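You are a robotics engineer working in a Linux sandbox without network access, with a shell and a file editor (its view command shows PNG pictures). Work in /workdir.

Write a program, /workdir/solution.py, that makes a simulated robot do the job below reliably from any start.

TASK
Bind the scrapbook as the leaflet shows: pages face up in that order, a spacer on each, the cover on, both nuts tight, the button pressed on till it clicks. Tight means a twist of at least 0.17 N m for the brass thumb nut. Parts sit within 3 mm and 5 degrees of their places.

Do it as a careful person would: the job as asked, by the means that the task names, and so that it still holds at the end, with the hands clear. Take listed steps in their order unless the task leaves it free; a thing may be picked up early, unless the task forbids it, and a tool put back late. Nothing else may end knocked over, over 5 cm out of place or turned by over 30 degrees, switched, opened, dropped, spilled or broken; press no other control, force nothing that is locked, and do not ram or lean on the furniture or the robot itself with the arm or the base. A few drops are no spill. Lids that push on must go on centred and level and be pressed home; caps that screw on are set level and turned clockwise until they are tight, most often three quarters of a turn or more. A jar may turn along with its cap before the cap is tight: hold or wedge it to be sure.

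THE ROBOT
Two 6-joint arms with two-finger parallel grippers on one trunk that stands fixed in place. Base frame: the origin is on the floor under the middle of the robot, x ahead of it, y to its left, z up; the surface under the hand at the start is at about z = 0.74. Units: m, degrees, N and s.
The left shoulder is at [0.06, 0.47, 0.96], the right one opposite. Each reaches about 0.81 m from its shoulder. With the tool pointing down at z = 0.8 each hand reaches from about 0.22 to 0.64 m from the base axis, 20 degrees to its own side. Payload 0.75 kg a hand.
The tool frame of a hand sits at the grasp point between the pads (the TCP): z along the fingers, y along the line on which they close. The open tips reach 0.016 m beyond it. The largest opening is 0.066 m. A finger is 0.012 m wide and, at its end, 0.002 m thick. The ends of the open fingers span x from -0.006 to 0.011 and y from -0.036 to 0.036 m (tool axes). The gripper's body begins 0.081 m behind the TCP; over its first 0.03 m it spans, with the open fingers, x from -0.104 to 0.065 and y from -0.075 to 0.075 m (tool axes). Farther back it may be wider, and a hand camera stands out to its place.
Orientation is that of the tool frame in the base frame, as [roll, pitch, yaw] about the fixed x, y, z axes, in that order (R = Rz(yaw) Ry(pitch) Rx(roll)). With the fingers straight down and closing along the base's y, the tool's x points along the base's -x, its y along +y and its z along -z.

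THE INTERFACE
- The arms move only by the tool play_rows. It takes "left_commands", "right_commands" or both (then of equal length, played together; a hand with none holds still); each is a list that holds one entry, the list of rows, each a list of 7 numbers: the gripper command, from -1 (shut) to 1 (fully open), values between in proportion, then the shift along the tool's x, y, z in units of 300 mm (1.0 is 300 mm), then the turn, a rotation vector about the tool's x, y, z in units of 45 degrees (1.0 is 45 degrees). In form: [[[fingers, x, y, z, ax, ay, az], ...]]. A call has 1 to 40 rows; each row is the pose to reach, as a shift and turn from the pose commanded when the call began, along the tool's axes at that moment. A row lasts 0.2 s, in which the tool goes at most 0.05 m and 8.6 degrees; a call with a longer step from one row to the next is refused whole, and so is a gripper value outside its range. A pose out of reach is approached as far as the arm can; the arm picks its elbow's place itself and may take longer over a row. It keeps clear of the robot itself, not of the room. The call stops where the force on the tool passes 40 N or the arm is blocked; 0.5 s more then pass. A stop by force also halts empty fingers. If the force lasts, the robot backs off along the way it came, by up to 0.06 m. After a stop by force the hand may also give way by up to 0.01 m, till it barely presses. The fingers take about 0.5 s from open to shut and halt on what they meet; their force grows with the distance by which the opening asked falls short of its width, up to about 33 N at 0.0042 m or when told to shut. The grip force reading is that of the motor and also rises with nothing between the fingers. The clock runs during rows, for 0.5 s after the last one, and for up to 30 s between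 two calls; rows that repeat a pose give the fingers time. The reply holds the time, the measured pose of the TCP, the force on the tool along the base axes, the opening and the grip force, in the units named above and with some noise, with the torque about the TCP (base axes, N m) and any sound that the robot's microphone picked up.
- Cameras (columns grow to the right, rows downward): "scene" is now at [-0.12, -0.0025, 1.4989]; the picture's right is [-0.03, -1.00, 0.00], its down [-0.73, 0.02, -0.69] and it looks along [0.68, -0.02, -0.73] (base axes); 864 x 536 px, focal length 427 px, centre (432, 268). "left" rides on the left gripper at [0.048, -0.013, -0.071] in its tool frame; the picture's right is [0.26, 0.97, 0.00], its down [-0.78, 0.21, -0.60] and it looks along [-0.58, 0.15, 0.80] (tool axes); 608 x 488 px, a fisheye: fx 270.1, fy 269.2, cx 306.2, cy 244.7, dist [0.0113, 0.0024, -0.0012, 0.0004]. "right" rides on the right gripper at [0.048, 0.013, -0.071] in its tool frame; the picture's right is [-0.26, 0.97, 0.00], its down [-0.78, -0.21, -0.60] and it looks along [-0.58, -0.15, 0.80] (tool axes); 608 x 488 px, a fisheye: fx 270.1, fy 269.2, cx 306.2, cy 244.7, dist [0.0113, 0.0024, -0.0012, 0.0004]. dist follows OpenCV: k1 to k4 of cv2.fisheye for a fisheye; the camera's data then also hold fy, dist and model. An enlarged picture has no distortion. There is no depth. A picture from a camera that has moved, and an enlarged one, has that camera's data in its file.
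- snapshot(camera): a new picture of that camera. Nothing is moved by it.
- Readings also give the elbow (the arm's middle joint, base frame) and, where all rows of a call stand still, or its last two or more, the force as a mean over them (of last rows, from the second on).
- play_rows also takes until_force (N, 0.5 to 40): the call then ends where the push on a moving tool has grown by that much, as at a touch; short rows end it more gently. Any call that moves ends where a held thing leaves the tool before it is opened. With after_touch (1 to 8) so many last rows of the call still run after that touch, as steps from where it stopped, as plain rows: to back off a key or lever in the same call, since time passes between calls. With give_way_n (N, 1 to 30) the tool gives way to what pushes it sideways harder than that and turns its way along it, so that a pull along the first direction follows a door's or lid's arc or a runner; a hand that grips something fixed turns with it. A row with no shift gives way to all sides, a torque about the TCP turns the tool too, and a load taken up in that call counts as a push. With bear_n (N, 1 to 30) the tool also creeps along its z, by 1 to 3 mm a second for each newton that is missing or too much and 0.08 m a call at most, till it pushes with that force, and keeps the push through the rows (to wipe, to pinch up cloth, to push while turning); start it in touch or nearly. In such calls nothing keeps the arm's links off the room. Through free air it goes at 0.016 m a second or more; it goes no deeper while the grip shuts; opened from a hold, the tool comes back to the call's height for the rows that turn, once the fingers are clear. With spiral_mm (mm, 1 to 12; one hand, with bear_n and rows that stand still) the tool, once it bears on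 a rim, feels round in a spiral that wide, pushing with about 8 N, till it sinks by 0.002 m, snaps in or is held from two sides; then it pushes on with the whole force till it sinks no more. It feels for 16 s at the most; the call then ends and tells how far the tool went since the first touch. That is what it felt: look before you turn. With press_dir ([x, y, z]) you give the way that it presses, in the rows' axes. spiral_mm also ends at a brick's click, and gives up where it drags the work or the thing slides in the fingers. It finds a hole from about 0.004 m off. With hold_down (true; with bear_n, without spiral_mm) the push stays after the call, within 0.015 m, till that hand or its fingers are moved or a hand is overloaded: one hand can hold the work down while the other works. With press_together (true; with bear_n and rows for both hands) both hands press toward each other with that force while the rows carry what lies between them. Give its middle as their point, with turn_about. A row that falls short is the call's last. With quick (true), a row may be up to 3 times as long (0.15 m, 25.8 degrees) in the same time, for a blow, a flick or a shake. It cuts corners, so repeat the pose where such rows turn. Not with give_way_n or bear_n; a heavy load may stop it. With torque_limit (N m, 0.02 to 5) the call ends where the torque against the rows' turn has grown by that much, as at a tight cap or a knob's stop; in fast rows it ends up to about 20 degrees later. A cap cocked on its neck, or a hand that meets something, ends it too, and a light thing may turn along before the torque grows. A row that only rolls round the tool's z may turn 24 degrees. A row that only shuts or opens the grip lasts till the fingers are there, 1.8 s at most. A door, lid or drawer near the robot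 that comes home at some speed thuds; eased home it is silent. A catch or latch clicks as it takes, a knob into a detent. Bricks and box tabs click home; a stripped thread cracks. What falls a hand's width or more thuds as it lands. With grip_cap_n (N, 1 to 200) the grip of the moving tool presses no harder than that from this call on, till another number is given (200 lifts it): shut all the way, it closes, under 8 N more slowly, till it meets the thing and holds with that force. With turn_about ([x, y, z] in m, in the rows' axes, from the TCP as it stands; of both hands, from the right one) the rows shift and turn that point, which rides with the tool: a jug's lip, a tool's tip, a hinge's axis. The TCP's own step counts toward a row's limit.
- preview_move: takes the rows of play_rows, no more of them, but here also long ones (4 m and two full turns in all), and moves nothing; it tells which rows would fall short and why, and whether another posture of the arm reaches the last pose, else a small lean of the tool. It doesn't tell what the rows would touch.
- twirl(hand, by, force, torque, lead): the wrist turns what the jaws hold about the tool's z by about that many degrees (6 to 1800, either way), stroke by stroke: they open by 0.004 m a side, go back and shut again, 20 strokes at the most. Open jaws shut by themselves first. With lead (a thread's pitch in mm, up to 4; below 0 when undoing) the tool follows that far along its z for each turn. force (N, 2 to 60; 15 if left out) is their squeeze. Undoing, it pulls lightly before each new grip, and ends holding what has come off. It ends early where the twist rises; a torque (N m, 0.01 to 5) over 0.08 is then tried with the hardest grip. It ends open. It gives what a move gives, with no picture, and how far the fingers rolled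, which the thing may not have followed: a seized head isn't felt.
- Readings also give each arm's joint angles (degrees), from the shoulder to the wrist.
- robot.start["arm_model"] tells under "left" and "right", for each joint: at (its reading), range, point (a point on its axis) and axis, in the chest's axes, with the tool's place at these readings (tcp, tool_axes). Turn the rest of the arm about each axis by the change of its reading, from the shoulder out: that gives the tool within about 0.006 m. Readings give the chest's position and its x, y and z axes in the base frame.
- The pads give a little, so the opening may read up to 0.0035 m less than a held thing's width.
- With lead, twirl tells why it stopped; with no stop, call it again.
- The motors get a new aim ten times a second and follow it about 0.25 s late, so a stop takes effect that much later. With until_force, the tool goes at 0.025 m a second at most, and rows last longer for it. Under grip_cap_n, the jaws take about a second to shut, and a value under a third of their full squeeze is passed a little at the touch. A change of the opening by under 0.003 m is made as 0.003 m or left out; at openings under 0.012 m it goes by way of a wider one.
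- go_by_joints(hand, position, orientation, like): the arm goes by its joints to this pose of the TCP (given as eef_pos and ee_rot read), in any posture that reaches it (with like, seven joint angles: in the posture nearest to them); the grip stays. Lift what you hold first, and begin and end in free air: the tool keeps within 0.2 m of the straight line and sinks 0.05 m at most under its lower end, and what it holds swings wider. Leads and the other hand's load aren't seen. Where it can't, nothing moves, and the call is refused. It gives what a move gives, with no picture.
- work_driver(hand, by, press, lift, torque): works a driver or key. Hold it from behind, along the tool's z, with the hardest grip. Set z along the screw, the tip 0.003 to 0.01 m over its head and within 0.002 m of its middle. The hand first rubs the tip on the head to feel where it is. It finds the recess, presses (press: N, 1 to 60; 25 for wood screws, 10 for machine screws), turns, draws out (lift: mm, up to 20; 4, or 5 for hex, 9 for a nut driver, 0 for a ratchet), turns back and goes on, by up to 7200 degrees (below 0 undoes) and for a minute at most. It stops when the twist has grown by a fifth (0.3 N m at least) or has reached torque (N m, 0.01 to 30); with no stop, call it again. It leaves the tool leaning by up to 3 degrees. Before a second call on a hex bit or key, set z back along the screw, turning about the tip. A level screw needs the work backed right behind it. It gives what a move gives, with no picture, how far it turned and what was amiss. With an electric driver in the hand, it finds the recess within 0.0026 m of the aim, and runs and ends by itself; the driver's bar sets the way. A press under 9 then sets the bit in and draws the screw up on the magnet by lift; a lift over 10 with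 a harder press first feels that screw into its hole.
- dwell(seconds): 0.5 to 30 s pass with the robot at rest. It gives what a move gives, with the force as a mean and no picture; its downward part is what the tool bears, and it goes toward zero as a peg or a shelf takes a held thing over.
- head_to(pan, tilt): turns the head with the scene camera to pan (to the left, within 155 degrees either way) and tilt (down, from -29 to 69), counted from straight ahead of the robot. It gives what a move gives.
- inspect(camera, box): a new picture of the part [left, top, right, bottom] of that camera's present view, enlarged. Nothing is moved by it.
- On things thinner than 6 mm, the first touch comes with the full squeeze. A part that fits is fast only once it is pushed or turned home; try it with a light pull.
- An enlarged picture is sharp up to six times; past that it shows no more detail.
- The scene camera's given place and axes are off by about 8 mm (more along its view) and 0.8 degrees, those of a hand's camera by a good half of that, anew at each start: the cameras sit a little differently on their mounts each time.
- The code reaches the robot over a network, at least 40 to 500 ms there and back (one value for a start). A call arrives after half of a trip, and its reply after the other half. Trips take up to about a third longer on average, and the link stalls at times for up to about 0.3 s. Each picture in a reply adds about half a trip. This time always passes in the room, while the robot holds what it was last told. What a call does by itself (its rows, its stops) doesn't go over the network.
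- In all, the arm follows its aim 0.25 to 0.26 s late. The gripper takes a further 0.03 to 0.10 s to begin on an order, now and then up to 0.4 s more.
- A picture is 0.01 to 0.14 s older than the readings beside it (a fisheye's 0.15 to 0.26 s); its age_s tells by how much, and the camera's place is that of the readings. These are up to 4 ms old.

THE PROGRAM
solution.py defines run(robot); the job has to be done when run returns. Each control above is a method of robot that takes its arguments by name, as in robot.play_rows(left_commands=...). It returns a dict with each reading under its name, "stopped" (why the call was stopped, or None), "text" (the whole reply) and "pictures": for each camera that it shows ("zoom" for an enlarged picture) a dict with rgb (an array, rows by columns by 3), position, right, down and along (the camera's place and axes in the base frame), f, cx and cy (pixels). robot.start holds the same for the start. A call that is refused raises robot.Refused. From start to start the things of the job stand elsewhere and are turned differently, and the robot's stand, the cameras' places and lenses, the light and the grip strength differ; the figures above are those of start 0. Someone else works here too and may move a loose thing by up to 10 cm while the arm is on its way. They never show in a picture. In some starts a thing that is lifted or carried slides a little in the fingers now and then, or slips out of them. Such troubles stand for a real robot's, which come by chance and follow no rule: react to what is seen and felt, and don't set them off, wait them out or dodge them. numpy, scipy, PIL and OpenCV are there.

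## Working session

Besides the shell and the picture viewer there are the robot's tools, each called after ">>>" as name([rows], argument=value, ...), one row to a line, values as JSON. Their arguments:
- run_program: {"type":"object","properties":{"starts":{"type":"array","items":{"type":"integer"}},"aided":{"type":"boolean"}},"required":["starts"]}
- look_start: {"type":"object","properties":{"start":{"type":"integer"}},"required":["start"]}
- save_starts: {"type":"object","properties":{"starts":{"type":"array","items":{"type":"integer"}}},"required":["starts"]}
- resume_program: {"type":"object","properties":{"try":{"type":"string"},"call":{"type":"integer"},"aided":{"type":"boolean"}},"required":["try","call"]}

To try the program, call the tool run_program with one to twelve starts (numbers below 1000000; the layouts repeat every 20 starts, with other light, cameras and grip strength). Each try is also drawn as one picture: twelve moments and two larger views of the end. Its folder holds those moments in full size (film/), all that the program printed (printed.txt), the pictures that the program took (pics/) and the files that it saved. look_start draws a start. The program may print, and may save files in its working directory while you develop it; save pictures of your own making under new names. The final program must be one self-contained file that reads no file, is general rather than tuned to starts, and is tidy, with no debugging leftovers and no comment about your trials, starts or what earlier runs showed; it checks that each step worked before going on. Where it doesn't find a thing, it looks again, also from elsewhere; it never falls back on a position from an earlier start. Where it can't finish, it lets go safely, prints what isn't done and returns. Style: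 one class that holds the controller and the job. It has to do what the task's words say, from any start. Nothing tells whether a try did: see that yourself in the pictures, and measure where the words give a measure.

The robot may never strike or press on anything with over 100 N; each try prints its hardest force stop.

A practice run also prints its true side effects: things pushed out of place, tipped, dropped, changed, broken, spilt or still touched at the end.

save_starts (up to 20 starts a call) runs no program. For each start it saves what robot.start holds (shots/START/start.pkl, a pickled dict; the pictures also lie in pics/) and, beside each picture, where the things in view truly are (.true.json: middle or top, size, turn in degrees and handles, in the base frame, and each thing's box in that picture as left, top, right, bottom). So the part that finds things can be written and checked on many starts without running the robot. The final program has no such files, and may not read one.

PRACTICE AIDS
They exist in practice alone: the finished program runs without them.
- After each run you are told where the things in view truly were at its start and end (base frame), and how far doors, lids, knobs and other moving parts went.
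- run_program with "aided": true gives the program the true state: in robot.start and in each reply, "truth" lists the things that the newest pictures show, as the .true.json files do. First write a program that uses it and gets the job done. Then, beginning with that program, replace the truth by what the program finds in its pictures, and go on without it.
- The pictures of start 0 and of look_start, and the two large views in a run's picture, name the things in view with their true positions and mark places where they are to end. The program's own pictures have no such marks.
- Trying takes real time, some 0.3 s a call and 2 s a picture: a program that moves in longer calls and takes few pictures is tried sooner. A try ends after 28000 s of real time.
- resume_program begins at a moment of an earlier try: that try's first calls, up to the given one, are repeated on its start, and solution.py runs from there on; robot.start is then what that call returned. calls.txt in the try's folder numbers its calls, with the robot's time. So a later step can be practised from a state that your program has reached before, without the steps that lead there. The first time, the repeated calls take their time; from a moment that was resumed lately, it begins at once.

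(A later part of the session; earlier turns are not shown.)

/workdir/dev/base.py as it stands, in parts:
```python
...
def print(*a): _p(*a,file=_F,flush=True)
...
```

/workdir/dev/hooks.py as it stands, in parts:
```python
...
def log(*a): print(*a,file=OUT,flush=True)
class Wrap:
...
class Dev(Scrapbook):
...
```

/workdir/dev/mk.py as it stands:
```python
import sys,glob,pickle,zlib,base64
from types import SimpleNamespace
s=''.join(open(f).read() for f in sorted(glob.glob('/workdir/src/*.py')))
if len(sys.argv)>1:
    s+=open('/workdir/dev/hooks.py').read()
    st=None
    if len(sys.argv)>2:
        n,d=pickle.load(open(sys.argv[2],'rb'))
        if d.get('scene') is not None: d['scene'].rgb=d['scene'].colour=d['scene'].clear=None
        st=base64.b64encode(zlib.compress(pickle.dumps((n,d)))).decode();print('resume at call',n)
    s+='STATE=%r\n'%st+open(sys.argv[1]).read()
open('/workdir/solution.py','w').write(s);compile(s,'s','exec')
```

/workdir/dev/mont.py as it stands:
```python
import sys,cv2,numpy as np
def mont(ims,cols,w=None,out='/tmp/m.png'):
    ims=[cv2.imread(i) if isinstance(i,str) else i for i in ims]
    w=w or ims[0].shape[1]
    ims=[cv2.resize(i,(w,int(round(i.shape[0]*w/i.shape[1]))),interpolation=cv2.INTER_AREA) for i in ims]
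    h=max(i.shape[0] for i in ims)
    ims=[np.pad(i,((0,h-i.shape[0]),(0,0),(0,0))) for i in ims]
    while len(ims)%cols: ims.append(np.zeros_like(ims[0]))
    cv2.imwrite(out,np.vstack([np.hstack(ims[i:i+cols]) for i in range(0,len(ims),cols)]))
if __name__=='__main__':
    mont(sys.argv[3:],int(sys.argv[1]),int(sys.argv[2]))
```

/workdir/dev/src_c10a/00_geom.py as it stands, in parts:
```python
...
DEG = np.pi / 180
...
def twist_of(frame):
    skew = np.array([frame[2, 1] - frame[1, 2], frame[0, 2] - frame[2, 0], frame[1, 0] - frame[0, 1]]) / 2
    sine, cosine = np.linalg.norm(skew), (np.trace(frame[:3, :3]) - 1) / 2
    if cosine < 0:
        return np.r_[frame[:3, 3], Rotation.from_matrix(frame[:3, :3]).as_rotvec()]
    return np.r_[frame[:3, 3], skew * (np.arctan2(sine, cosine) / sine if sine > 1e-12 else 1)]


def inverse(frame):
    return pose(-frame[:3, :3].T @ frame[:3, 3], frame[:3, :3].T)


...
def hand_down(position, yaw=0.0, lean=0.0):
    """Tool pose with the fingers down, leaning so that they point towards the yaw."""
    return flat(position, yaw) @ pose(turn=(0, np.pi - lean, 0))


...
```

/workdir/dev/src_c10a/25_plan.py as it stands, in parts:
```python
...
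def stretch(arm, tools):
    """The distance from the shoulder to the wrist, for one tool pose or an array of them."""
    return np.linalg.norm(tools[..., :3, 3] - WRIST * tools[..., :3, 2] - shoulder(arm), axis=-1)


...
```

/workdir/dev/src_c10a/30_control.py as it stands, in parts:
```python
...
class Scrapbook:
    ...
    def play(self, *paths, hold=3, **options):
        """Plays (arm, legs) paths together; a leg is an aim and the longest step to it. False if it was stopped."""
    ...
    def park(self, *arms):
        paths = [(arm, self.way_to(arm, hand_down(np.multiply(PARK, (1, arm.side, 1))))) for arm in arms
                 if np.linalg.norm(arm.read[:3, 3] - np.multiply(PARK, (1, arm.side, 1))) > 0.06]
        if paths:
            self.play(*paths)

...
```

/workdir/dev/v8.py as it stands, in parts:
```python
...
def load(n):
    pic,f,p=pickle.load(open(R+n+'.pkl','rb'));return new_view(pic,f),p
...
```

```bash
cd /workdir; grep -H behind runs/0[23]*/out.txt | grep -v "stopped in row" | cut -c1-420; echo; grep -H "STOP" runs/03[3-9]*/out.txt | grep -v "torque\|twist" | cut -c1-170 | head -40
```

```text
runs/024_start43/out.txt:378   behind t: 608.9
runs/024_start43/out.txt:379   behind t: 609.7
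runs/024_start43/out.txt:380   behind t: 612.6
runs/024_start43/out.txt:381   behind t: 613.4
runs/024_start43/out.txt:382   behind t: 614.2
runs/024_start43/out.txt:383   behind t: 615.0
runs/024_start43/out.txt:384   behind t: 615.8
runs/024_start43/out.txt:385   behind t: 616.6
runs/029_start43/out.txt:661   behind 2.6, -0.3, 88.6, 3.8] right_elbow: [0.016, -0.471, 1.2631] left joints allow a turn about the tool's z of: [220.0, -130.0] chest position: [-0.0, 0.0, 0.9601] chest axes: [[1.0, 0.0, 0.0], [0.0, 1.0, 0.0], [0.0, 0.0, 1.0]] head pan, tilt: [0.0, 48.0]
runs/029_start43/out.txt:662   behind 2.6, -0.3, 88.6, 3.8] right_elbow: [0.016, -0.471, 1.2631] left joints allow a turn about the tool's z of: [220.0, -130.0] chest position: [-0.0, 0.0, 0.9601] chest axes: [[1.0, 0.0, 0.0], [0.0, 1.0, 0.0], [0.0, 0.0, 1.0]] head pan, tilt: [0.0, 48.0]
runs/029_start43/out.txt:663   behind 2.6, -0.3, 88.6, 3.8] right_elbow: [0.016, -0.471, 1.2631] left joints allow a turn about the tool's z of: [220.0, -130.0] chest position: [-0.0, 0.0, 0.9601] chest axes: [[1.0, 0.0, 0.0], [0.0, 1.0, 0.0], [0.0, 0.0, 1.0]] head pan, tilt: [0.0, 48.0]
runs/039_start121/out.txt:932   behind 86.5, -2.5] right_elbow: [0.0061, -0.468, 1.261] left joints allow a turn about the tool's z of: [180.0, -170.0] chest position: [-0.0001, 0.0, 0.9602] chest axes: [[1.0, 0.0, 0.0001], [0.0, 1.0, 0.0], [-0.0001, 0.0, 1.0]] head pan, tilt: [0.0, 47.9]

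runs/034_start60/out.txt:  STOP 82 play_rows stopped in row 4 (left hand): the force on the tool passed its limit at 40 N (the readings are from after the stop); the comm
runs/034_start60/out.txt:  STOP 122 play_rows stopped in row 3 (left hand): the force on the tool passed its limit at 40 N (the readings are from after the stop); the com
runs/034_start61/out.txt:  STOP 152 play_rows stopped in row 5 (left hand): the held thing left the tool; the commanded pose is now the measured one
runs/034_start61/out.txt:  STOP 231 play_rows stopped in row 4 (left hand): the force on the tool passed its limit at 40 N (the readings are from after the stop); the com
runs/034_start65/out.txt:  STOP 104 play_rows stopped in row 7 (right hand): the force on the tool passed its limit at 40 N (the readings are from after the stop); the co
runs/034_start69/out.txt:  STOP 206 play_rows stopped in row 13 (left hand): the force on the tool passed its limit at 40 N (the readings are from after the stop); the co
runs/034_start77/out.txt:  STOP 217 play_rows stopped in row 6 (right hand): the force on the tool passed its limit at 40 N (the readings are from after the stop); the co
runs/035_start66/out.txt:  STOP 511 play_rows stopped in row 1 (right hand): the held thing left the tool; the commanded pose is now the measured one
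runs/035_start67/out.txt:  STOP 324 play_rows stopped in row 6 (left hand): the held thing left the tool; the commanded pose is now the measured one
runs/035_start68/out.txt:  STOP 505 play_rows stopped in row 5 (right hand): the held thing left the tool; the commanded pose is now the measured one
runs/035_start70/out.txt:  STOP 94 play_rows stopped in row 5 (right hand): the arm was blocked (hand on something outside); the commanded pose is now the measured one
runs/035_start73/out.txt:  STOP 613 play_rows stopped in row 13 (left hand): the held thing left the tool; the commanded pose is now the measured one
runs/035_start73/out.txt:  STOP 630 play_rows stopped in row 4 (left hand): the held thing left the tool; the commanded pose is now the measured one
runs/035_start78/out.txt:  STOP 174 play_rows stopped in row 5 (left hand): the held thing left the tool; the commanded pose is now the measured one
runs/035_start80/out.txt:  STOP 426 play_rows stopped in row 18 (right hand): the held thing left the tool; the commanded pose is now the measured one
runs/036_start84/out.txt:  STOP 101 play_rows stopped in row 6 (right hand): the arm was blocked (hand on something outside); the commanded pose is now the measured one
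runs/036_start87/out.txt:  STOP 99 play_rows stopped in row 5 (right hand): the arm was blocked (hand on something outside); the commanded pose is now the measured one
runs/036_start91/out.txt:  STOP 562 play_rows stopped in row 1 (left hand): the held thing left the tool; the commanded pose is now the measured one
runs/036_start95/out.txt:  STOP 503 play_rows stopped in row 9 (left hand): the force on the tool passed its limit at 45 N (the readings are from after the stop); the com
runs/036_start95/out.txt:  STOP 511 play_rows stopped in row 9 (left hand): the force on the tool passed its limit at 44 N (the readings are from after the stop); the com
runs/036_start95/out.txt:  STOP 711 play_rows stopped in row 5 (left hand): the held thing left the tool; the commanded pose is now the measured one
runs/036_start96/out.txt:  STOP 271 play_rows stopped in row 4 (left hand): the held thing left the tool; the commanded pose is now the measured one
runs/036_start96/out.txt:  STOP 516 play_rows stopped in row 5 (left hand): the held thing left the tool; the commanded pose is now the measured one
runs/036_start97/out.txt:  STOP 105 play_rows stopped in row 5 (right hand): the arm was blocked (hand on something outside); the commanded pose is now the measured one
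runs/036_start97/out.txt:  STOP 454 play_rows stopped in row 3 (left hand): the held thing left the tool; the commanded pose is now the measured one
runs/038_start100/out.txt:  STOP 576 play_rows stopped in row 6 (left hand): the held thing left the tool; the commanded pose is now the measured one
runs/038_start101/out.txt:  STOP 282 play_rows stopped in row 3 (left hand): the held thing left the tool; the commanded pose is now the measured one
runs/038_start103/out.txt:  STOP 119 play_rows stopped in row 5 (right hand): the arm was blocked (hand on something outside); the commanded pose is now the measured one
runs/038_start106/out.txt:  STOP 85 play_rows stopped in row 5 (right hand): the force on the tool passed its limit at 40 N (the readings are from after the stop); the co
runs/038_start108/out.txt:  STOP 192 play_rows stopped in row 11 (left hand): the held thing left the tool; the commanded pose is now the measured one
runs/038_start111/out.txt:  STOP 327 play_rows stopped in row 6 (left hand): the held thing left the tool; the commanded pose is now the measured one
runs/038_start111/out.txt:  STOP 755 play_rows stopped in row 3 (left hand): the held thing left the tool; the commanded pose is now the measured one
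runs/038_start111/out.txt:  STOP 803 play_rows stopped in row 8 (left hand): the held thing left the tool; the commanded pose is now the measured one
runs/038_start111/out.txt:  STOP 1004 play_rows stopped in row 2 (left hand): the held thing left the tool; the commanded pose is now the measured one
runs/039_start120/out.txt:  STOP 237 play_rows stopped in row 5 (left hand): the held thing left the tool; the commanded pose is now the measured one
runs/039_start120/out.txt:  STOP 501 play_rows stopped in row 6 (left hand): the held thing left the tool; the commanded pose is now the measured one
runs/039_start120/out.txt:  STOP 623 play_rows stopped in row 9 (right hand): the held thing left the tool; the commanded pose is now the measured one
runs/039_start120/out.txt:  STOP 741 play_rows stopped in row 6 (left hand): the held thing left the tool; the commanded pose is now the measured one
runs/039_start121/out.txt:  STOP 622 play_rows stopped in row 8 (left hand): the held thing left the tool; the commanded pose is now the measured one
runs/039_start121/out.txt:  STOP 733 play_rows stopped in row 6 (left hand): the held thing left the tool; the commanded pose is now the measured one
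```

```bash
cd /workdir; python3 - <<'E'
import pickle,glob,numpy as np,os,sys
exec(open('dev/lib.py').read())
np.set_printoptions(precision=1,suppress=True,linewidth=200)
for run in ['039_start121','039_start124','039_start122','039_start120']:
    fs=sorted(glob.glob(f'runs/{run}/*.ckpt'),key=lambda f:pickle.load(open(f,'rb'))[0])
    print(run)
    for f in fs:
        n,st=pickle.load(open(f,'rb'))
        a=st['left'];print('  ',os.path.basename(f),n,'lag',a.lag/DEG,'aim-read',twist_of(inverse(a.read)@a.aim)*([1e3]*3+[57]*3))
E
```

```text
039_start121
   begin.ckpt 6 lag [0. 0. 0. 0. 0. 0.] aim-read [ 4.2  1.  -2.9 -0.7  0.   0.1]
   cal.ckpt 44 lag [0. 0. 0. 0. 0. 0.] aim-read [-0.3 -1.8 -1.1 -0.8 -0.1 -0.2]
   gathered.ckpt 86 lag [ 0.   0.4  0.4  0.1 -0.5 -0.1] aim-read [-2.5  0.7  0.4 -1.   0.1 -0. ]
   book.ckpt 137 lag [ 0.   0.1  0.3 -1.1 -0.1  0.5] aim-read [ 1.2  2.4  6.1 -0.7  0.3 -0. ]
   s04.ckpt 169 lag [ 0.1  0.2  0.8 -0.5 -0.4  0.3] aim-read [-1.2 -0.4  1.7 -0.4  0.1  0.4]
   s12.ckpt 204 lag [ 0.1  0.1  0.7 -0.4 -0.5  0.2] aim-read [-0.1 -0.3 -9.3  0.3 -1.1 -0.1]
   s15.ckpt 236 lag [ 0.1  0.2  0.5 -0.5 -0.2  0.2] aim-read [-0.4  1.   1.1 -0.1  0.1  0.2]
   s23.ckpt 266 lag [ 0.1  0.2  0.7 -0.3 -0.6  0.2] aim-read [ 1.5  0.7 -6.7  0.1 -1.3  0.1]
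   s26.ckpt 322 lag [ 0.1  0.3  0.6 -0.5 -0.3  0.2] aim-read [-1.2  0.9  2.1 -0.1 -0.1 -0.2]
   s34.ckpt 357 lag [ 0.1  0.4  0.5 -1.  -0.2  0.7] aim-read [-1.3  0.8  2.3 -0.3  0.1  0.2]
   s37.ckpt 412 lag [-0.1  0.3  0.7 -0.4 -0.6  0.2] aim-read [-0.3  0.6  1.7 -0.1 -0.2  0. ]
   s45.ckpt 464 lag [-0.   0.   1.1 -0.3 -0.8 -0.1] aim-read [  1.    1.4 -10.    0.1  -1.4  -0.3]
   s48.ckpt 499 lag [-0.1 -0.4  1.2 -0.1 -0.8 -0. ] aim-read [ -0.8   3.4 -10.5   0.5  -1.1  -0.5]
   s56.ckpt 553 lag [-0.  -0.1  0.8 -0.5 -0.6  0. ] aim-read [ 0.3  1.5 -8.3 -0.1 -1.2 -0.3]
   s59.ckpt 610 lag [-0.1  0.1  0.8 -0.3 -0.6  0. ] aim-read [-0.6  2.   2.6 -0.2  0.1  0. ]
   nuts.ckpt 885 lag [ 0.2  0.3  0.3  0.  -0.3 -2. ] aim-read [ 0.8 -2.2  2.5 -0.1  0.3  2.3]
   button.ckpt 937 lag [ 0.6  6.8  1.9  0.2 -8.4 -3.3] aim-read [ 4.8  1.8  7.6 -0.1  0.9  0.1]
   end.ckpt 986 lag [ 0.3  0.5  0.3 -0.2 -0.3  0.1] aim-read [ 0.9  1.1 -1.9 -0.6  0.2  0.2]
039_start124
   begin.ckpt 7 lag [0. 0. 0. 0. 0. 0.] aim-read [ 1.  -1.  -2.2 -0.9  0.1  0.3]
   cal.ckpt 45 lag [0. 0. 0. 0. 0. 0.] aim-read [-0.8  0.9 -2.1 -1.2 -0.1  0.3]
   gathered.ckpt 65 lag [0. 0. 0. 0. 0. 0.] aim-read [-0.8  0.9 -1.8 -1.2  0.   0.3]
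   book.ckpt 118 lag [ 0.   0.2  0.2 -1.  -0.2  0.5] aim-read [ 1.6  1.4  4.4 -0.8  0.4  0.2]
   s04.ckpt 153 lag [ 0.1  0.5  0.2 -0.5 -0.2  0.3] aim-read [-0.6 -0.1  1.9 -0.2  0.2  0.2]
   s12.ckpt 183 lag [ 0.1  0.4  0.2 -0.4 -0.1  0. ] aim-read [-1.  -0.2 -8.6  0.3 -1.3 -0.2]
   s15.ckpt 259 lag [ 0.   0.   0.6 -0.5 -0.6  0.1] aim-read [-1.1 -0.3  1.1 -0.4  0.   0.1]
   s23.ckpt 291 lag [ 0.   0.6  0.  -0.4  0.   0.1] aim-read [-0.3  0.4 -8.3  0.1 -1.1  0.4]
   s26.ckpt 328 lag [ 0.1  0.4  0.5 -0.4 -0.2  0.3] aim-read [ -2.8  -0.2 -12.2   0.4  -1.1   0. ]
   s34.ckpt 365 lag [ 0.   0.2  0.3 -0.3 -0.4  0.3] aim-read [-1.3 -1.4 -9.3  0.2 -1.2 -0. ]
   s37.ckpt 417 lag [ 0.2  0.6 -0.1 -0.7  0.1  0.4] aim-read [-2.1 -0.6  2.1 -0.  -0.   0. ]
   s45.ckpt 455 lag [-0.   0.7  0.2 -0.6 -0.3  0.4] aim-read [-3.  -1.4  1.8 -0.4 -0.2 -0. ]
   s48.ckpt 489 lag [ 0.   0.4 -0.1 -0.2 -0.   0.1] aim-read [ -3.    0.4 -12.2   0.6  -1.1  -0.3]
   s56.ckpt 541 lag [ 0.   0.5 -0.2 -0.4 -0.  -0.1] aim-read [-2.5 -1.1 -9.4  0.4 -1.5  0.4]
   end.ckpt 696 lag [ 0.2  0.   0.4  0.1  0.6 -0.1] aim-read [ 0.9 -0.1 -5.1 -0.2 -0.3 -0. ]
039_start122
   begin.ckpt 6 lag [0. 0. 0. 0. 0. 0.] aim-read [ 0.9 -0.2 -3.6 -0.7  0.2  0.2]
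   gathered.ckpt 44 lag [0. 0. 0. 0. 0. 0.] aim-read [-2.6 -2.8 -1.7 -0.7 -0.1  0.3]
   cal.ckpt 44 lag [0. 0. 0. 0. 0. 0.] aim-read [-2.6 -2.8 -1.7 -0.7 -0.1  0.3]
   book.ckpt 94 lag [ 0.   0.3  0.3 -0.9 -0.4  0.3] aim-read [ 2.3  1.3  5.7 -0.7  0.3  0.3]
   s04.ckpt 139 lag [ 0.1  0.5  0.5 -0.3 -0.3  0.2] aim-read [-0.7 -0.1  1.6 -0.2 -0.1 -0.2]
   s12.ckpt 174 lag [ 0.2  0.3  0.5 -0.4 -0.4  0.2] aim-read [-0.1  0.3 -8.1  0.1 -1.4  0.3]
   s15.ckpt 216 lag [ 0.2 -0.1  0.7 -0.5 -0.5  0.3] aim-read [-0.5  0.6  1.7 -0.2 -0.1 -0.1]
   s23.ckpt 261 lag [ 0.1  0.8  0.3 -0.7 -0.3  0.4] aim-read [-2.2  0.7  2.4 -0.6 -0.1 -0.2]
   s26.ckpt 330 lag [ 0.1  0.2  0.5 -0.1 -0.2  0.1] aim-read [ -0.8   1.6 -10.4   0.6  -1.    0.1]
   s34.ckpt 389 lag [ 0.3  0.4  0.2 -0.4 -0.1  0.6] aim-read [-1.4  1.  -9.8  0.2 -1.1  0.2]
   s37.ckpt 428 lag [ 0.1  0.   0.2 -0.4  0.   0.1] aim-read [-1.3  0.2  1.4 -0.3 -0.  -0. ]
   s45.ckpt 485 lag [ 0.1  0.2  0.3 -0.7 -0.1  0.5] aim-read [ 0.3  0.2 -9.3  0.1 -1.2  0.4]
   s48.ckpt 517 lag [ 0.1  0.2  0.4 -0.3 -0.1  0.3] aim-read [ -1.1   2.4 -12.    0.5  -1.   -0.3]
   s56.ckpt 565 lag [ 0.2 -0.1  0.5 -0.5 -0.3  0.2] aim-read [ -0.2   1.3 -14.8   0.3  -1.9   0.5]
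   s59.ckpt 633 lag [ 0.2 -0.5  1.  -0.8 -0.9  0.2] aim-read [-0.6  0.5 -3.8 -0.2 -0.4  0.4]
   nuts.ckpt 843 lag [ 0.2  0.5  0.3 -0.  -0.  -1.7] aim-read [-0.6 -0.5  3.2 -0.   0.2  2.3]
   button.ckpt 930 lag [ 0.4 -0.6  0.7  0.9 -0.4 -0.4] aim-read [  3.3  -3.3 -12.1   1.7  -0.6   0.3]
   end.ckpt 976 lag [ 0.4 -0.4  0.9  0.5 -0.7 -0.1] aim-read [0.8 0.2 0.5 0.1 0.1 0.3]
039_start120
   begin.ckpt 7 lag [0. 0. 0. 0. 0. 0.] aim-read [ 0.5  0.5 -1.7 -0.7  0.   0.1]
   cal.ckpt 45 lag [0. 0. 0. 0. 0. 0.] aim-read [-1.8  0.5 -1.6 -0.7 -0.2  0.1]
   gathered.ckpt 129 lag [-0.1  0.2  0.2 -1.2 -0.3  0.8] aim-read [-0.7  0.2 -1.7 -1.1  0.1 -0.3]
   book.ckpt 177 lag [ 0.   0.   0.3 -1.2 -0.5  0.8] aim-read [ 1.   2.   5.  -0.7  0.1  0.1]
   s04.ckpt 208 lag [ 0.2  0.4  0.1 -0.5 -0.   0.4] aim-read [-0.5 -0.   1.9 -0.2  0.1  0.2]
   s12.ckpt 225 lag [ 0.2  0.1  0.2 -0.4 -0.3  0.4] aim-read [ -0.9  -1.8 -13.7   0.3  -2.   -0. ]
   s15.ckpt 288 lag [ 0.2  0.2  0.4  0.2 -0.1  0. ] aim-read [ 0.6 -1.2  1.8  0.1  0.6  0.2]
   s23.ckpt 321 lag [ 0.1  0.1  0.7  0.1 -0.4  0. ] aim-read [ 0.9 -1.9 -7.   0.5 -0.5  0.3]
   s26.ckpt 355 lag [ 0.2 -0.1  0.8  0.3 -0.5  0.1] aim-read [  1.   -1.1 -12.5   1.2  -0.8  -0.1]
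   s34.ckpt 386 lag [ 0.2  0.3  0.6  0.3 -0.6 -0.1] aim-read [-0.4 -0.2  2.1 -0.   0.4 -0.2]
   s37.ckpt 461 lag [ 0.1  0.2  0.4  0.4 -0.1 -0.2] aim-read [ 0.5 -1.5  1.6  0.5  0.6  0. ]
   s45.ckpt 490 lag [ 0.2  0.3  0.6  0.2 -0.3  0.2] aim-read [ 2.1 -1.  -1.1  0.4 -0.1  0.2]
   s48.ckpt 549 lag [ 0.  -0.   0.7  0.2 -0.5 -0.2] aim-read [ -0.1  -0.2 -14.5   1.1  -1.2  -0.4]
   s56.ckpt 600 lag [ 0.   0.   0.7  0.3 -0.5 -0.3] aim-read [ 0.  -0.8 -8.7  0.6 -1.  -0.1]
   s59.ckpt 679 lag [ 0.1 -0.2  0.9 -0.1 -1.  -0. ] aim-read [-1.7  0.2 -1.1  0.6 -0.2  0. ]
   nuts.ckpt 870 lag [ 0.3  0.7 -0.1  0.   0.3 -1.9] aim-read [-0.3 -1.3  3.5 -0.2  0.7  2.2]
   button.ckpt 902 lag [ 0.3  0.   1.4  0.3 -0.4 -2.1] aim-read [ 4.3  0.3 -5.8  0.6 -0.1  1.9]
   end.ckpt 947 lag [ 0.1  0.7  0.3  0.1  0.2 -2.1] aim-read [-7.6  6.3 -2.3 -0.7  0.8  1.9]
```

```bash
cd /workdir; grep -rhoi ".\{0,160\}\(fell short\|falls short\|out of reach\|short of\).\{0,200\}" runs/*/out.txt runs/*/printed.txt 2>/dev/null | sort | uniq | head -20; sed -n '/^378   behind/,+32p' runs/024_start43/out.txt | cut -c1-300; awk '$1>=885 && $1<=925' runs/039_start121/out.txt | cut -c1-170
```

```text
378   behind t: 608.9
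left_eef_pos: [0.3378, 0.2092, 0.9712]
left_ee_rot: [174.6, -9.1, -42.2]
left_wrist_force: [-4.2, 2.9, -0.4]
left_moment: [0.01, 0.01, -0.01]
left_finger_gap: 0.0658
left_grip_force: 0.1
left_joint angles: [40.2, 0.8, 0.0, 106.9, 6.4, 63.4, 175.1]
left_elbow: [0.109, 0.4289, 1.2589]
left ha
379   behind t: 609.7
left_eef_pos: [0.3375, 0.2084, 0.9711]
left_ee_rot: [174.3, -9.1, -41.8]
left_wrist_force: [-3.8, 2.7, -0.2]
left_moment: [0.17, 0.1, -0.03]
left_finger_gap: 0.0658
left_grip_force: 0.0
left_joint angles: [40.2, 0.9, 0.0, 106.9, 6.7, 63.4, 175.4]
left_elbow: [0.109, 0.4289, 1.2589]
left han
380   behind t: 612.6
left_eef_pos: [0.3792, -0.0956, 0.7884]
left_ee_rot: [-170.9, -10.8, -97.2]
left_wrist_force: [-6.5, 11.3, 1.6]
left_moment: [-0.1, 0.05, 0.01]
left_finger_gap: 0.0658
left_grip_force: 0.1
left_joint angles: [60.9, 69.7, 0.0, 25.3, -1.0, 70.9, 144.7]
left_elbow: [0.207, 0.206, 1.0079]
left 
381   behind t: 613.4
left_eef_pos: [0.3797, -0.0965, 0.7874]
left_ee_rot: [-171.2, -10.8, -96.2]
885   sight nut sh 0.84 n 53 at [532.7 221.9 826.8] d [0.4 0.2 1.1] [ 0.2 -0.6 -0. ]
887   posts  sh 0.76 n 54 at [503.1 162.8 753.8] d [0.9 0.9 0. ] [-0.  -0.3 -0.2]
889   posts  sh 0.69 n 60 at [503.3 162.6 753.5] d [ 1.2  0.8 -0.2] [ 0.2 -0.1 -0.2]
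891   posts  sh 0.69 n 59 at [499.3 162.2 754.3] d [-2.9  0.4  0.5] [ 0.2 -0.3 -0.2]
893   posts  sh 0.70 n 58 at [503.2 162.4 753.7] d [ 1.1  0.6 -0.1] [-0.  -0.1 -0.2]
895   posts  sh 0.78 n 60 at [502.8 164.  754.4] d [0.7 2.2 0.6] [-0.2  0.  -0.2]
898   sight cover sh 0.80 n 148 at [503.1 162.4 812.6] d [ 1.   0.5 -0.1] [ 0.1 -0.2 -0.2]
898   sight stud sh 0.77 n 36 at [476.9 152.4 819.5] d [-0.2 -0.1 -0. ] [ 0. -0.  0.]
898   choose button [4.4 0.6 1. ]
906   sight button sh 0.72 n 57 at [413.9  34.5 761.8] d [-0.7  0.4  0.7] [-0. -0.  0.]
910   lowered l miss [ 0.2 -0.1  1.3] [-0.3 -0.5 -0.2]  F [-8. 10.  1.] gap 39.9 D 584
914   held button sh 0.80 n 37 at [474.7 151.3 865.9] d [ 0.3  0.2 -1. ] [ 0.1  0.2 -0. ]
921   settled l miss [-0.1 -0.7 -0.3] [-0.   0.1  0.2]  F [ 3. -2.  2.] gap 24.3 D 551
923   held button sh 0.85 n 39 at [477.3 153.2 838. ] d [ 0.5 -0.1 -1.4] [0.1 0.2 0. ]
```

```bash
cd /workdir; cat > dev/r1.py <<'E'
def run(robot):
    j=Dev(Wrap(robot));a=j.left
    def rep(tag):
        r=j.reply;log(tag,'aim',a.aim[:3,3]*1e3,'read',a.read[:3,3]*1e3,'off',twist_of(inverse(a.read)@a.aim)*([1e3]*3+[57]*3),'D %.0f'%(stretch(a,a.read)*1e3),'q',a.q/DEG)
        std={'left_eef_pos','left_ee_rot','left_wrist_force','left_moment','left_finger_gap','left_grip_force','left_joint angles','left_elbow','t','chest position','chest axes','head pan, tilt','text','pictures'}
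        log('    ',{k:v for k,v in r.items() if k not in std and not k.startswith('right') and 'mean' not in k and 'allow' not in k})
        log('    ',[l for l in r['text'].split('\n') if l.split(':')[0] not in std and not l.startswith('right') and 'allow' not in l and 'mean' not in l])
    j.park(j.left,j.right);rep('park')
    for x,y,z in [(.42,.10,.905),(.42,.035,.905),(.42,.02,.93),(.42,.0,.95),(.42,.10,.905),(.45,-.03,.95),(.42,.10,.905),(.42,.10,.905),(.50,-.06,.95),(.42,.10,.905),(.36,.43,.85),(.32,.43,.83),(.32,.43,.80),(.29,.43,.80),(.26,.43,.80),(.26,.43,.905),(.42,.3,.905)]:
        j.play((a,[(hand_down((x,y,z),-.5),.03)]));rep(str((x,y,z)))
E
python3 dev/mk.py dev/r1.py
```

```text
(no output)
```

>>> run_program(starts=[121], aided=true)

```text
start 121: the program ran to its end; ended at 43 s after 18 calls; force stops 0; side effects: none; picture: runs/040_start121/film.png
truly, at the start (base frame, m): green leaf page middle [0.56, 0.33, 0.763], turned -90.0 degrees; spacer strip middle [0.344, -0.074, 0.755], turned 72.0 degrees; red heart page middle [0.56, 0.16, 0.763], turned -90.0 degrees; spacer strip middle [0.41, -0.225, 0.755], turned -93.0 degrees; blue domino page middle [0.41, 0.33, 0.763], turned -90.0 degrees; spacer strip middle [0.41, -0.28, 0.755], turned -90.0 degrees; yellow house page middle [0.56, -0.2, 0.763], turned -90.0 degrees; spacer strip middle [0.41, -0.335, 0.755], turned -87.0 degrees; pink tile page middle [0.41, 0.16, 0.763], turned -90.0 degrees; spacer strip middle [0.385, -0.448, 0.755], turned 30.0 degrees; black front cover middle [0.56, -0.37, 0.763], turned -90.0 degrees; brass thumb nut middle [0.394, 0.013, 0.757], turned -23.0 degrees; brass thumb nut middle [0.452, 0.003, 0.757], turned 107.0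 degrees; orange cover button middle [0.454, -0.121, 0.756], turned 175.0 degrees; glue book project board middle [0.485, -0.02, 0.749], turned -90.0 degrees; back cover with posts middle [0.545, -0.02, 0.788], turned -90.0 degrees
truly, at the end (base frame, m): green leaf page middle [0.56, 0.33, 0.763], turned -90.0 degrees; spacer strip middle [0.344, -0.074, 0.755], turned 72.0 degrees; red heart page middle [0.56, 0.16, 0.763], turned -90.0 degrees; spacer strip middle [0.41, -0.225, 0.755], turned -93.0 degrees; blue domino page middle [0.41, 0.33, 0.763], turned -90.0 degrees; spacer strip middle [0.41, -0.28, 0.755], turned -90.0 degrees; yellow house page middle [0.56, -0.2, 0.763], turned -90.0 degrees; spacer strip middle [0.41, -0.335, 0.755], turned -87.0 degrees; pink tile page middle [0.41, 0.16, 0.763], turned -90.0 degrees; spacer strip middle [0.385, -0.448, 0.755], turned 30.0 degrees; black front cover middle [0.56, -0.37, 0.763], turned -90.0 degrees; brass thumb nut middle [0.394, 0.013, 0.757], turned -23.0 degrees; brass thumb nut middle [0.452, 0.003, 0.757], turned 107.0 degrees; orange cover button middle [0.454, -0.121, 0.756], turned 175.0 degrees; glue book project board middle [0.485, -0.02, 0.749], turned -90.0 degrees; back cover with posts middle [0.545, -0.02, 0.788], turned -90.0 degrees
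```

```bash
cd /workdir; cut -c1-420 runs/040_start121/out.txt
```

```text
park aim [ 300.  470. 1050.] read [ 304.5  469.1 1047.1] off [ 4.5  0.9 -2.9 -0.7  0.   0.2] D 377 q [ -0.4 -21.6 114.3   0.7  87.3  -0.2]
     {'stopped': None, 'truth': [{'name': 'green leaf page', 'centre': [0.56, 0.33, 0.763], 'size': [0.14, 0.1, 0.011], 'yaw': -90.0, 'tilt': 0, 'foot_top_z': [0.758, 0.769]}, {'name': 'spacer strip', 'centre': [0.344, -0.074, 0.755], 'size': [0.02, 0.1, 0.008], 'yaw': 72.0, 'tilt': 0, 'foot_top_z': [0.751, 0.759]}, {'name': 'red heart page', 'centre': [0.56, 0.16, 0.763], 'size': [0.14, 0.1, 0.011], 'yaw': -90.0, 't
     []
(0.42, 0.1, 0.905) aim [420. 100. 905.] read [420.1 101.2 906.5] off [-0.5 -1.1  1.5  0.  -0.   0.1] D 536 q [45.7 35.4 66.9  0.  77.7 17.1]
     {'stopped': None, 'truth': [{'name': 'green leaf page', 'centre': [0.56, 0.33, 0.763], 'size': [0.14, 0.1, 0.011], 'yaw': -90.0, 'tilt': 0, 'foot_top_z': [0.758, 0.769]}, {'name': 'spacer strip', 'centre': [0.344, -0.074, 0.755], 'size': [0.02, 0.1, 0.008], 'yaw': 72.0, 'tilt': 0, 'foot_top_z': [0.751, 0.759]}, {'name': 'red heart page', 'centre': [0.56, 0.16, 0.763], 'size': [0.14, 0.1, 0.011], 'yaw': -90.0, 't
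     []
(0.42, 0.035, 0.905) aim [420.  35. 905.] read [419.7  34.4 907. ] off [ 0.   0.7  2.  -0.1  0.1 -0.1] D 583 q [50.4 48.7 42.6  0.1 88.6 21.7]
     {'stopped': None, 'truth': [{'name': 'green leaf page', 'centre': [0.56, 0.33, 0.763], 'size': [0.14, 0.1, 0.011], 'yaw': -90.0, 'tilt': 0, 'foot_top_z': [0.758, 0.769]}, {'name': 'spacer strip', 'centre': [0.344, -0.074, 0.755], 'size': [0.02, 0.1, 0.008], 'yaw': 72.0, 'tilt': 0, 'foot_top_z': [0.751, 0.759]}, {'name': 'red heart page', 'centre': [0.56, 0.16, 0.763], 'size': [0.14, 0.1, 0.011], 'yaw': -90.0, 't
     []
(0.42, 0.02, 0.93) aim [420.  20. 930.] read [420.1  20.4 932.7] off [-0.1 -0.4  2.7 -0.  -0.   0. ] D 601 q [51.3 55.1 25.3  0.  99.6 22.7]
     {'stopped': None, 'truth': [{'name': 'green leaf page', 'centre': [0.56, 0.33, 0.763], 'size': [0.14, 0.1, 0.011], 'yaw': -90.0, 'tilt': 0, 'foot_top_z': [0.758, 0.769]}, {'name': 'spacer strip', 'centre': [0.344, -0.074, 0.755], 'size': [0.02, 0.1, 0.008], 'yaw': 72.0, 'tilt': 0, 'foot_top_z': [0.751, 0.759]}, {'name': 'red heart page', 'centre': [0.56, 0.16, 0.763], 'size': [0.14, 0.1, 0.011], 'yaw': -90.0, 't
     []
(0.42, 0.0, 0.95) aim [420.  -0. 950.] read [420.4  16.6 937.5] off [ -7.6 -14.8 -12.5   0.    0.1   0.1] D 605 q [ 51.5  59.5  15.7  -0.  104.7  23. ]
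     {'stopped': None, 'left hand out of reach, approached as far as the arm can': 'row 1 (row 1: the arm is stretched; short by 0.022 m and 0.0 degrees)', 'truth': [{'name': 'green leaf page', 'centre': [0.56, 0.33, 0.763], 'size': [0.14, 0.1, 0.011], 'yaw': -90.0, 'tilt': 0, 'foot_top_z': [0.758, 0.769]}, {'name': 'spacer strip', 'centre': [0.344, -0.074, 0.755], 'size': [0.02, 0.1, 0.008], 'yaw': 72.0, 'tilt': 0, 
     ['left hand out of reach, approached as far as the arm can: row 1 (row 1: the arm is stretched; short by 0.022 m and 0.0 degrees)']
(0.42, 0.1, 0.905) aim [420. 100. 905.] read [418.1 115.9 881. ] off [ -8.8 -13.  -24.2   0.3  -1.    0.3] D 521 q [44.7 35.1 72.4  0.  73.5 16.3]
     {'stopped': None, 'truth': [{'name': 'green leaf page', 'centre': [0.56, 0.33, 0.763], 'size': [0.14, 0.1, 0.011], 'yaw': -90.0, 'tilt': 0, 'foot_top_z': [0.758, 0.769]}, {'name': 'spacer strip', 'centre': [0.344, -0.074, 0.755], 'size': [0.02, 0.1, 0.008], 'yaw': 72.0, 'tilt': 0, 'foot_top_z': [0.751, 0.759]}, {'name': 'red heart page', 'centre': [0.56, 0.16, 0.763], 'size': [0.14, 0.1, 0.011], 'yaw': -90.0, 't
     []
(0.45, -0.03, 0.95) aim [450. -30. 950.] read [441.6  28.  922.2] off [-35.2 -46.9 -27.7   0.    0.1   0. ] D 606 q [ 49.2  61.9  14.1  -0.  104.   20.6]
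     {'stopped': None, 'left hand out of reach, approached as far as the arm can': 'row 4 (row 4: the arm is stretched; short by 0.018 m and 0.0 degrees)', 'truth': [{'name': 'green leaf page', 'centre': [0.56, 0.33, 0.763], 'size': [0.14, 0.1, 0.011], 'yaw': -90.0, 'tilt': 0, 'foot_top_z': [0.758, 0.769]}, {'name': 'spacer strip', 'centre': [0.344, -0.074, 0.755], 'size': [0.02, 0.1, 0.008], 'yaw': 72.0, 'tilt': 0, 
     ['left hand out of reach, approached as far as the arm can: row 4 (row 4: the arm is stretched; short by 0.018 m and 0.0 degrees)']
(0.42, 0.1, 0.905) aim [420. 100. 905.] read [407.5 158.9 867.8] off [-38.4 -45.7 -38.    0.2  -0.9   0.2] D 482 q [41.8 29.  85.9  0.  66.1 13.4]
     {'stopped': None, 'truth': [{'name': 'green leaf page', 'centre': [0.56, 0.33, 0.763], 'size': [0.14, 0.1, 0.011], 'yaw': -90.0, 'tilt': 0, 'foot_top_z': [0.758, 0.769]}, {'name': 'spacer strip', 'centre': [0.344, -0.074, 0.755], 'size': [0.02, 0.1, 0.008], 'yaw': 72.0, 'tilt': 0, 'foot_top_z': [0.751, 0.759]}, {'name': 'red heart page', 'centre': [0.56, 0.16, 0.763], 'size': [0.14, 0.1, 0.011], 'yaw': -90.0, 't
     []
(0.42, 0.1, 0.905) aim [420. 100. 905.] read [407.4 159.  867.9] off [-38.6 -45.8 -37.9   0.2  -0.9   0.2] D 482 q [41.8 29.  85.9  0.  66.1 13.4]
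     {'stopped': None, 'truth': [{'name': 'green leaf page', 'centre': [0.56, 0.33, 0.763], 'size': [0.14, 0.1, 0.011], 'yaw': -90.0, 'tilt': 0, 'foot_top_z': [0.758, 0.769]}, {'name': 'spacer strip', 'centre': [0.344, -0.074, 0.755], 'size': [0.02, 0.1, 0.008], 'yaw': 72.0, 'tilt': 0, 'foot_top_z': [0.751, 0.759]}, {'name': 'red heart page', 'centre': [0.56, 0.16, 0.763], 'size': [0.14, 0.1, 0.011], 'yaw': -90.0, 't
     []
10   behind 15.0, 0.6, 87.7, -0.4] right_elbow: [0.001, -0.469, 1.26] left joints allow a turn about the tool's z of: [190.0, -150.0] chest position: [-0.0, 0.0, 0.9602] chest axes: [[1.0, 0.0, 0.0], [0.0, 1.0, 0.0], [0.0, 0.0, 1.0]] head pan, tilt: [-0.8, 59.8]
(0.5, -0.06, 0.95) aim [466.7  46.6 909. ] read [466.7  46.6 909. ] off [0. 0. 0. 0. 0. 0.] D 606 q [ 46.1  63.1  14.3   0.  102.7  17.6]
     {'stopped': None, 'left hand out of reach, approached as far as the arm can': 'row 6 (row 6: the arm is stretched; short by 0.027 m and 0.0 degrees)', 'truth': [{'name': 'green leaf page', 'centre': [0.56, 0.33, 0.763], 'size': [0.14, 0.1, 0.011], 'yaw': -90.0, 'tilt': 0, 'foot_top_z': [0.758, 0.769]}, {'name': 'spacer strip', 'centre': [0.344, -0.074, 0.755], 'size': [0.02, 0.1, 0.008], 'yaw': 72.0, 'tilt': 0, 
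     ['left hand out of reach, approached as far as the arm can: row 6 (row 6: the arm is stretched; short by 0.027 m and 0.0 degrees)']
(0.42, 0.1, 0.905) aim [420. 100. 905.] read [418.2  99.  893.2] off [ -0.9   1.8 -11.8   0.3  -1.1   0.1] D 536 q [46.  37.  66.6  0.1 77.5 17.4]
     {'stopped': None, 'truth': [{'name': 'green leaf page', 'centre': [0.56, 0.33, 0.763], 'size': [0.14, 0.1, 0.011], 'yaw': -90.0, 'tilt': 0, 'foot_top_z': [0.758, 0.769]}, {'name': 'spacer strip', 'centre': [0.344, -0.074, 0.755], 'size': [0.02, 0.1, 0.008], 'yaw': 72.0, 'tilt': 0, 'foot_top_z': [0.751, 0.759]}, {'name': 'red heart page', 'centre': [0.56, 0.16, 0.763], 'size': [0.14, 0.1, 0.011], 'yaw': -90.0, 't
     []
(0.36, 0.43, 0.85) aim [360. 430. 850.] read [361.1 425.9 844.4] off [ 3.   3.  -5.6 -0.8 -0.2 -0.1] D 317 q [  7.9   5.9 128.    0.9  46.5 -21.6]
     {'stopped': None, 'truth': [{'name': 'green leaf page', 'centre': [0.56, 0.33, 0.763], 'size': [0.14, 0.1, 0.011], 'yaw': -90.0, 'tilt': 0, 'foot_top_z': [0.758, 0.769]}, {'name': 'spacer strip', 'centre': [0.344, -0.074, 0.755], 'size': [0.02, 0.1, 0.008], 'yaw': 72.0, 'tilt': 0, 'foot_top_z': [0.751, 0.759]}, {'name': 'red heart page', 'centre': [0.56, 0.16, 0.763], 'size': [0.14, 0.1, 0.011], 'yaw': -90.0, 't
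     []
(0.32, 0.43, 0.83) aim [320. 430. 830.] read [320.  426.2 825.2] off [ 1.8  3.3 -4.8 -0.7 -0.  -0.2] D 272 q [  9.1   2.9 137.8   1.   39.6 -20.6]
     {'stopped': None, 'truth': [{'name': 'green leaf page', 'centre': [0.56, 0.33, 0.763], 'size': [0.14, 0.1, 0.011], 'yaw': -90.0, 'tilt': 0, 'foot_top_z': [0.758, 0.769]}, {'name': 'spacer strip', 'centre': [0.344, -0.074, 0.755], 'size': [0.02, 0.1, 0.008], 'yaw': 72.0, 'tilt': 0, 'foot_top_z': [0.751, 0.759]}, {'name': 'red heart page', 'centre': [0.56, 0.16, 0.763], 'size': [0.14, 0.1, 0.011], 'yaw': -90.0, 't
     []
(0.32, 0.43, 0.8) aim [320. 430. 800.] read [323.8 425.5 799.4] off [ 5.5  2.1 -0.7 -0.4  0.9  0. ] D 268 q [  9.1   7.8 138.7   1.2  32.8 -20.6]
     {'stopped': None, 'truth': [{'name': 'green leaf page', 'centre': [0.56, 0.33, 0.763], 'size': [0.14, 0.1, 0.011], 'yaw': -90.0, 'tilt': 0, 'foot_top_z': [0.758, 0.769]}, {'name': 'spacer strip', 'centre': [0.344, -0.074, 0.755], 'size': [0.02, 0.1, 0.008], 'yaw': 72.0, 'tilt': 0, 'foot_top_z': [0.751, 0.759]}, {'name': 'red heart page', 'centre': [0.56, 0.16, 0.763], 'size': [0.14, 0.1, 0.011], 'yaw': -90.0, 't
     []
(0.29, 0.43, 0.8) aim [290. 430. 800.] read [292.4 426.1 794.9] off [ 4.   2.2 -5.1 -0.7  0.1 -0.2] D 239 q [ 10.1   5.1 144.6   1.3  30.4 -19.9]
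     {'stopped': None, 'truth': [{'name': 'green leaf page', 'centre': [0.56, 0.33, 0.763], 'size': [0.14, 0.1, 0.011], 'yaw': -90.0, 'tilt': 0, 'foot_top_z': [0.758, 0.769]}, {'name': 'spacer strip', 'centre': [0.344, -0.074, 0.755], 'size': [0.02, 0.1, 0.008], 'yaw': 72.0, 'tilt': 0, 'foot_top_z': [0.751, 0.759]}, {'name': 'red heart page', 'centre': [0.56, 0.16, 0.763], 'size': [0.14, 0.1, 0.011], 'yaw': -90.0, 't
     []
(0.26, 0.43, 0.8) aim [260. 430. 800.] read [262.4 426.  796.1] off [ 4.   2.3 -3.9 -0.6  0.2 -0.2] D 210 q [ 11.7   0.8 150.6   1.3  28.6 -18.3]
     {'stopped': None, 'truth': [{'name': 'green leaf page', 'centre': [0.56, 0.33, 0.763], 'size': [0.14, 0.1, 0.011], 'yaw': -90.0, 'tilt': 0, 'foot_top_z': [0.758, 0.769]}, {'name': 'spacer strip', 'centre': [0.344, -0.074, 0.755], 'size': [0.02, 0.1, 0.008], 'yaw': 72.0, 'tilt': 0, 'foot_top_z': [0.751, 0.759]}, {'name': 'red heart page', 'centre': [0.56, 0.16, 0.763], 'size': [0.14, 0.1, 0.011], 'yaw': -90.0, 't
     []
(0.26, 0.43, 0.905) aim [260. 430. 905.] read [256.6 427.9 897.9] off [-2.   3.4 -7.2 -0.9 -0.1 -0.1] D 245 q [ 11.3 -20.3 143.6   1.   57.1 -18. ]
     {'stopped': None, 'truth': [{'name': 'green leaf page', 'centre': [0.56, 0.33, 0.763], 'size': [0.14, 0.1, 0.011], 'yaw': -90.0, 'tilt': 0, 'foot_top_z': [0.758, 0.769]}, {'name': 'spacer strip', 'centre': [0.344, -0.074, 0.755], 'size': [0.02, 0.1, 0.008], 'yaw': 72.0, 'tilt': 0, 'foot_top_z': [0.751, 0.759]}, {'name': 'red heart page', 'centre': [0.56, 0.16, 0.763], 'size': [0.14, 0.1, 0.011], 'yaw': -90.0, 't
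     []
(0.42, 0.3, 0.905) aim [420. 300. 905.] read [419.7 299.5 902.2] off [-0.   0.6 -2.8 -0.5  0.3 -0.1] D 422 q [ 25.1  13.8 103.    0.6  63.   -3.9]
     {'stopped': None, 'truth': [{'name': 'green leaf page', 'centre': [0.56, 0.33, 0.763], 'size': [0.14, 0.1, 0.011], 'yaw': -90.0, 'tilt': 0, 'foot_top_z': [0.758, 0.769]}, {'name': 'spacer strip', 'centre': [0.344, -0.074, 0.755], 'size': [0.02, 0.1, 0.008], 'yaw': 72.0, 'tilt': 0, 'foot_top_z': [0.751, 0.759]}, {'name': 'red heart page', 'centre': [0.56, 0.16, 0.763], 'size': [0.14, 0.1, 0.011], 'yaw': -90.0, 't
     []
```

```bash
cd /workdir; awk '$1>=237' runs/039_start128/out.txt | grep -v "^checkpoint\|^wall\|^calib" | cut -c1-170 | tail -32; python3 - <<'E'
import cv2,numpy as np
ims=[cv2.imread('runs/039_start128/d%d_survey.jpg'%n) for n in (262,265,274,277,280,288)]
print([i.shape for i in ims])
c=[cv2.resize(i,(608,488)) for i in ims]
cv2.imwrite('/tmp/m.png',np.vstack([np.hstack(c[0:3]),np.hstack(c[3:6])]))
E
```

```text
will drop blue
DROP 237 row 14 of 22
237   LOST blue [500.3 152.7 886.9]
239   sight blue sh 0.73 n 104 at [493.9 165.2 776.9] d [-0.4  3.5 -3.1] [-1.4 -0.8 -0.7]
241   sight blue sh 0.67 n 110 at [490.8 166.7 780.5] d [-3.5  5.   0.4] [-1.2 -0.4 -0.8]
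245 survey t 460 [434.8 161. ] 0.7 gr0 re0 bl0 ye1 pi1 co1 sp3 nu2 bu1 
247   posts  sh 0.75 n 136 at [493.6 162.2 753.7] d [-0.7  0.5 -0.3] [-0.1 -0.1 -1. ]
249   posts  sh 0.69 n 129 at [493.5 162.3 753.7] d [-0.8  0.7 -0.3] [-0.1 -0.  -1.1]
251   posts  sh 0.76 n 148 at [492.9 161.7 753.9] d [-1.4  0.  -0.1] [ 0.2 -0.3 -0.4]
253   posts  sh 0.60 n 110 at [493.6 161.9 753.6] d [-0.7  0.3 -0.4] [ 0.  -0.1 -0.6]
255   posts  sh 0.68 n 121 at [508.  158.7 750.1] d [13.7 -3.  -3.9] [ 0.1 -3.1  2. ]
259 survey t 507 [434.8 161.1] 0.7 gr0 re0 bl0 ye1 pi1 co1 sp3 nu2 bu1 
262 survey t 539 [434.8 161.1] 0.7 gr0 re0 bl0 ye1 pi1 co1 sp3 nu2 bu1 
265 survey t 561 [434.8 161.1] 0.7 gr0 re0 bl1 ye1 pi1 co1 sp3 nu2 bu1 
265   choose blue [1.3 1.1 inf]
270   sight blue sh 0.46 n 60 at [480.1 247.  791.8] d [-4.3  2.1 -0.8] [-0.2  0.4  0.2]
274 survey t 598 [434.8 161.1] 0.7 gr0 re0 bl0 ye1 pi1 co1 sp3 nu2 bu1 
277 survey t 598 [434.8 161.1] 0.7 gr0 re0 bl0 ye1 pi1 co1 sp3 nu2 bu1 
280 survey t 662 [434.8 161.1] 0.7 gr0 re0 bl1 ye1 pi1 co1 sp3 nu2 bu1 
280   choose blue [1.3 1.1 inf]
284   sight blue sh 0.42 n 55 at [488.8 219.9 803.5] d [ 1.7  0.6 -1.2] [ 1.  -0.3  2. ]
288 survey t 691 [434.8 161.2] 0.7 gr0 re0 bl0 ye1 pi1 co1 sp3 nu2 bu1 
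291 survey t 691 [434.7 161.1] 0.7 gr0 re0 bl0 ye1 pi1 co1 sp3 nu2 bu1 
294 survey t 748 [434.7 161.1] 0.7 gr0 re0 bl0 ye1 pi1 co1 sp3 nu2 bu1 
297 survey t 769 [434.7 161.1] 0.7 gr0 re0 bl0 ye1 pi1 co1 sp3 nu2 bu1 
300 survey t 794 [434.7 161.1] 0.7 gr0 re0 bl0 ye1 pi1 co1 sp3 nu2 bu1 
304 survey t 823 [434.7 161.1] 0.7 gr0 re0 bl0 ye1 pi1 co1 sp3 nu2 bu1 
307 survey t 841 [434.7 161.1] 0.7 gr0 re0 bl0 ye1 pi1 co1 sp3 nu2 bu1 
310 survey t 861 [434.7 161.1] 0.7 gr0 re0 bl0 ye1 pi1 co1 sp3 nu2 bu1 
EXC 310 the blue page is not to be seen
['the blue page is not to be seen', 'not fitted: 1 blue page, 1 yellow page, 1 pink page, 1 cover, 3 spacer, 2 nut, 1 button']
[(488, 608, 3), (488, 608, 3), (536, 2592, 3), (536, 2592, 3), (488, 608, 3), (536, 2592, 3)]
```

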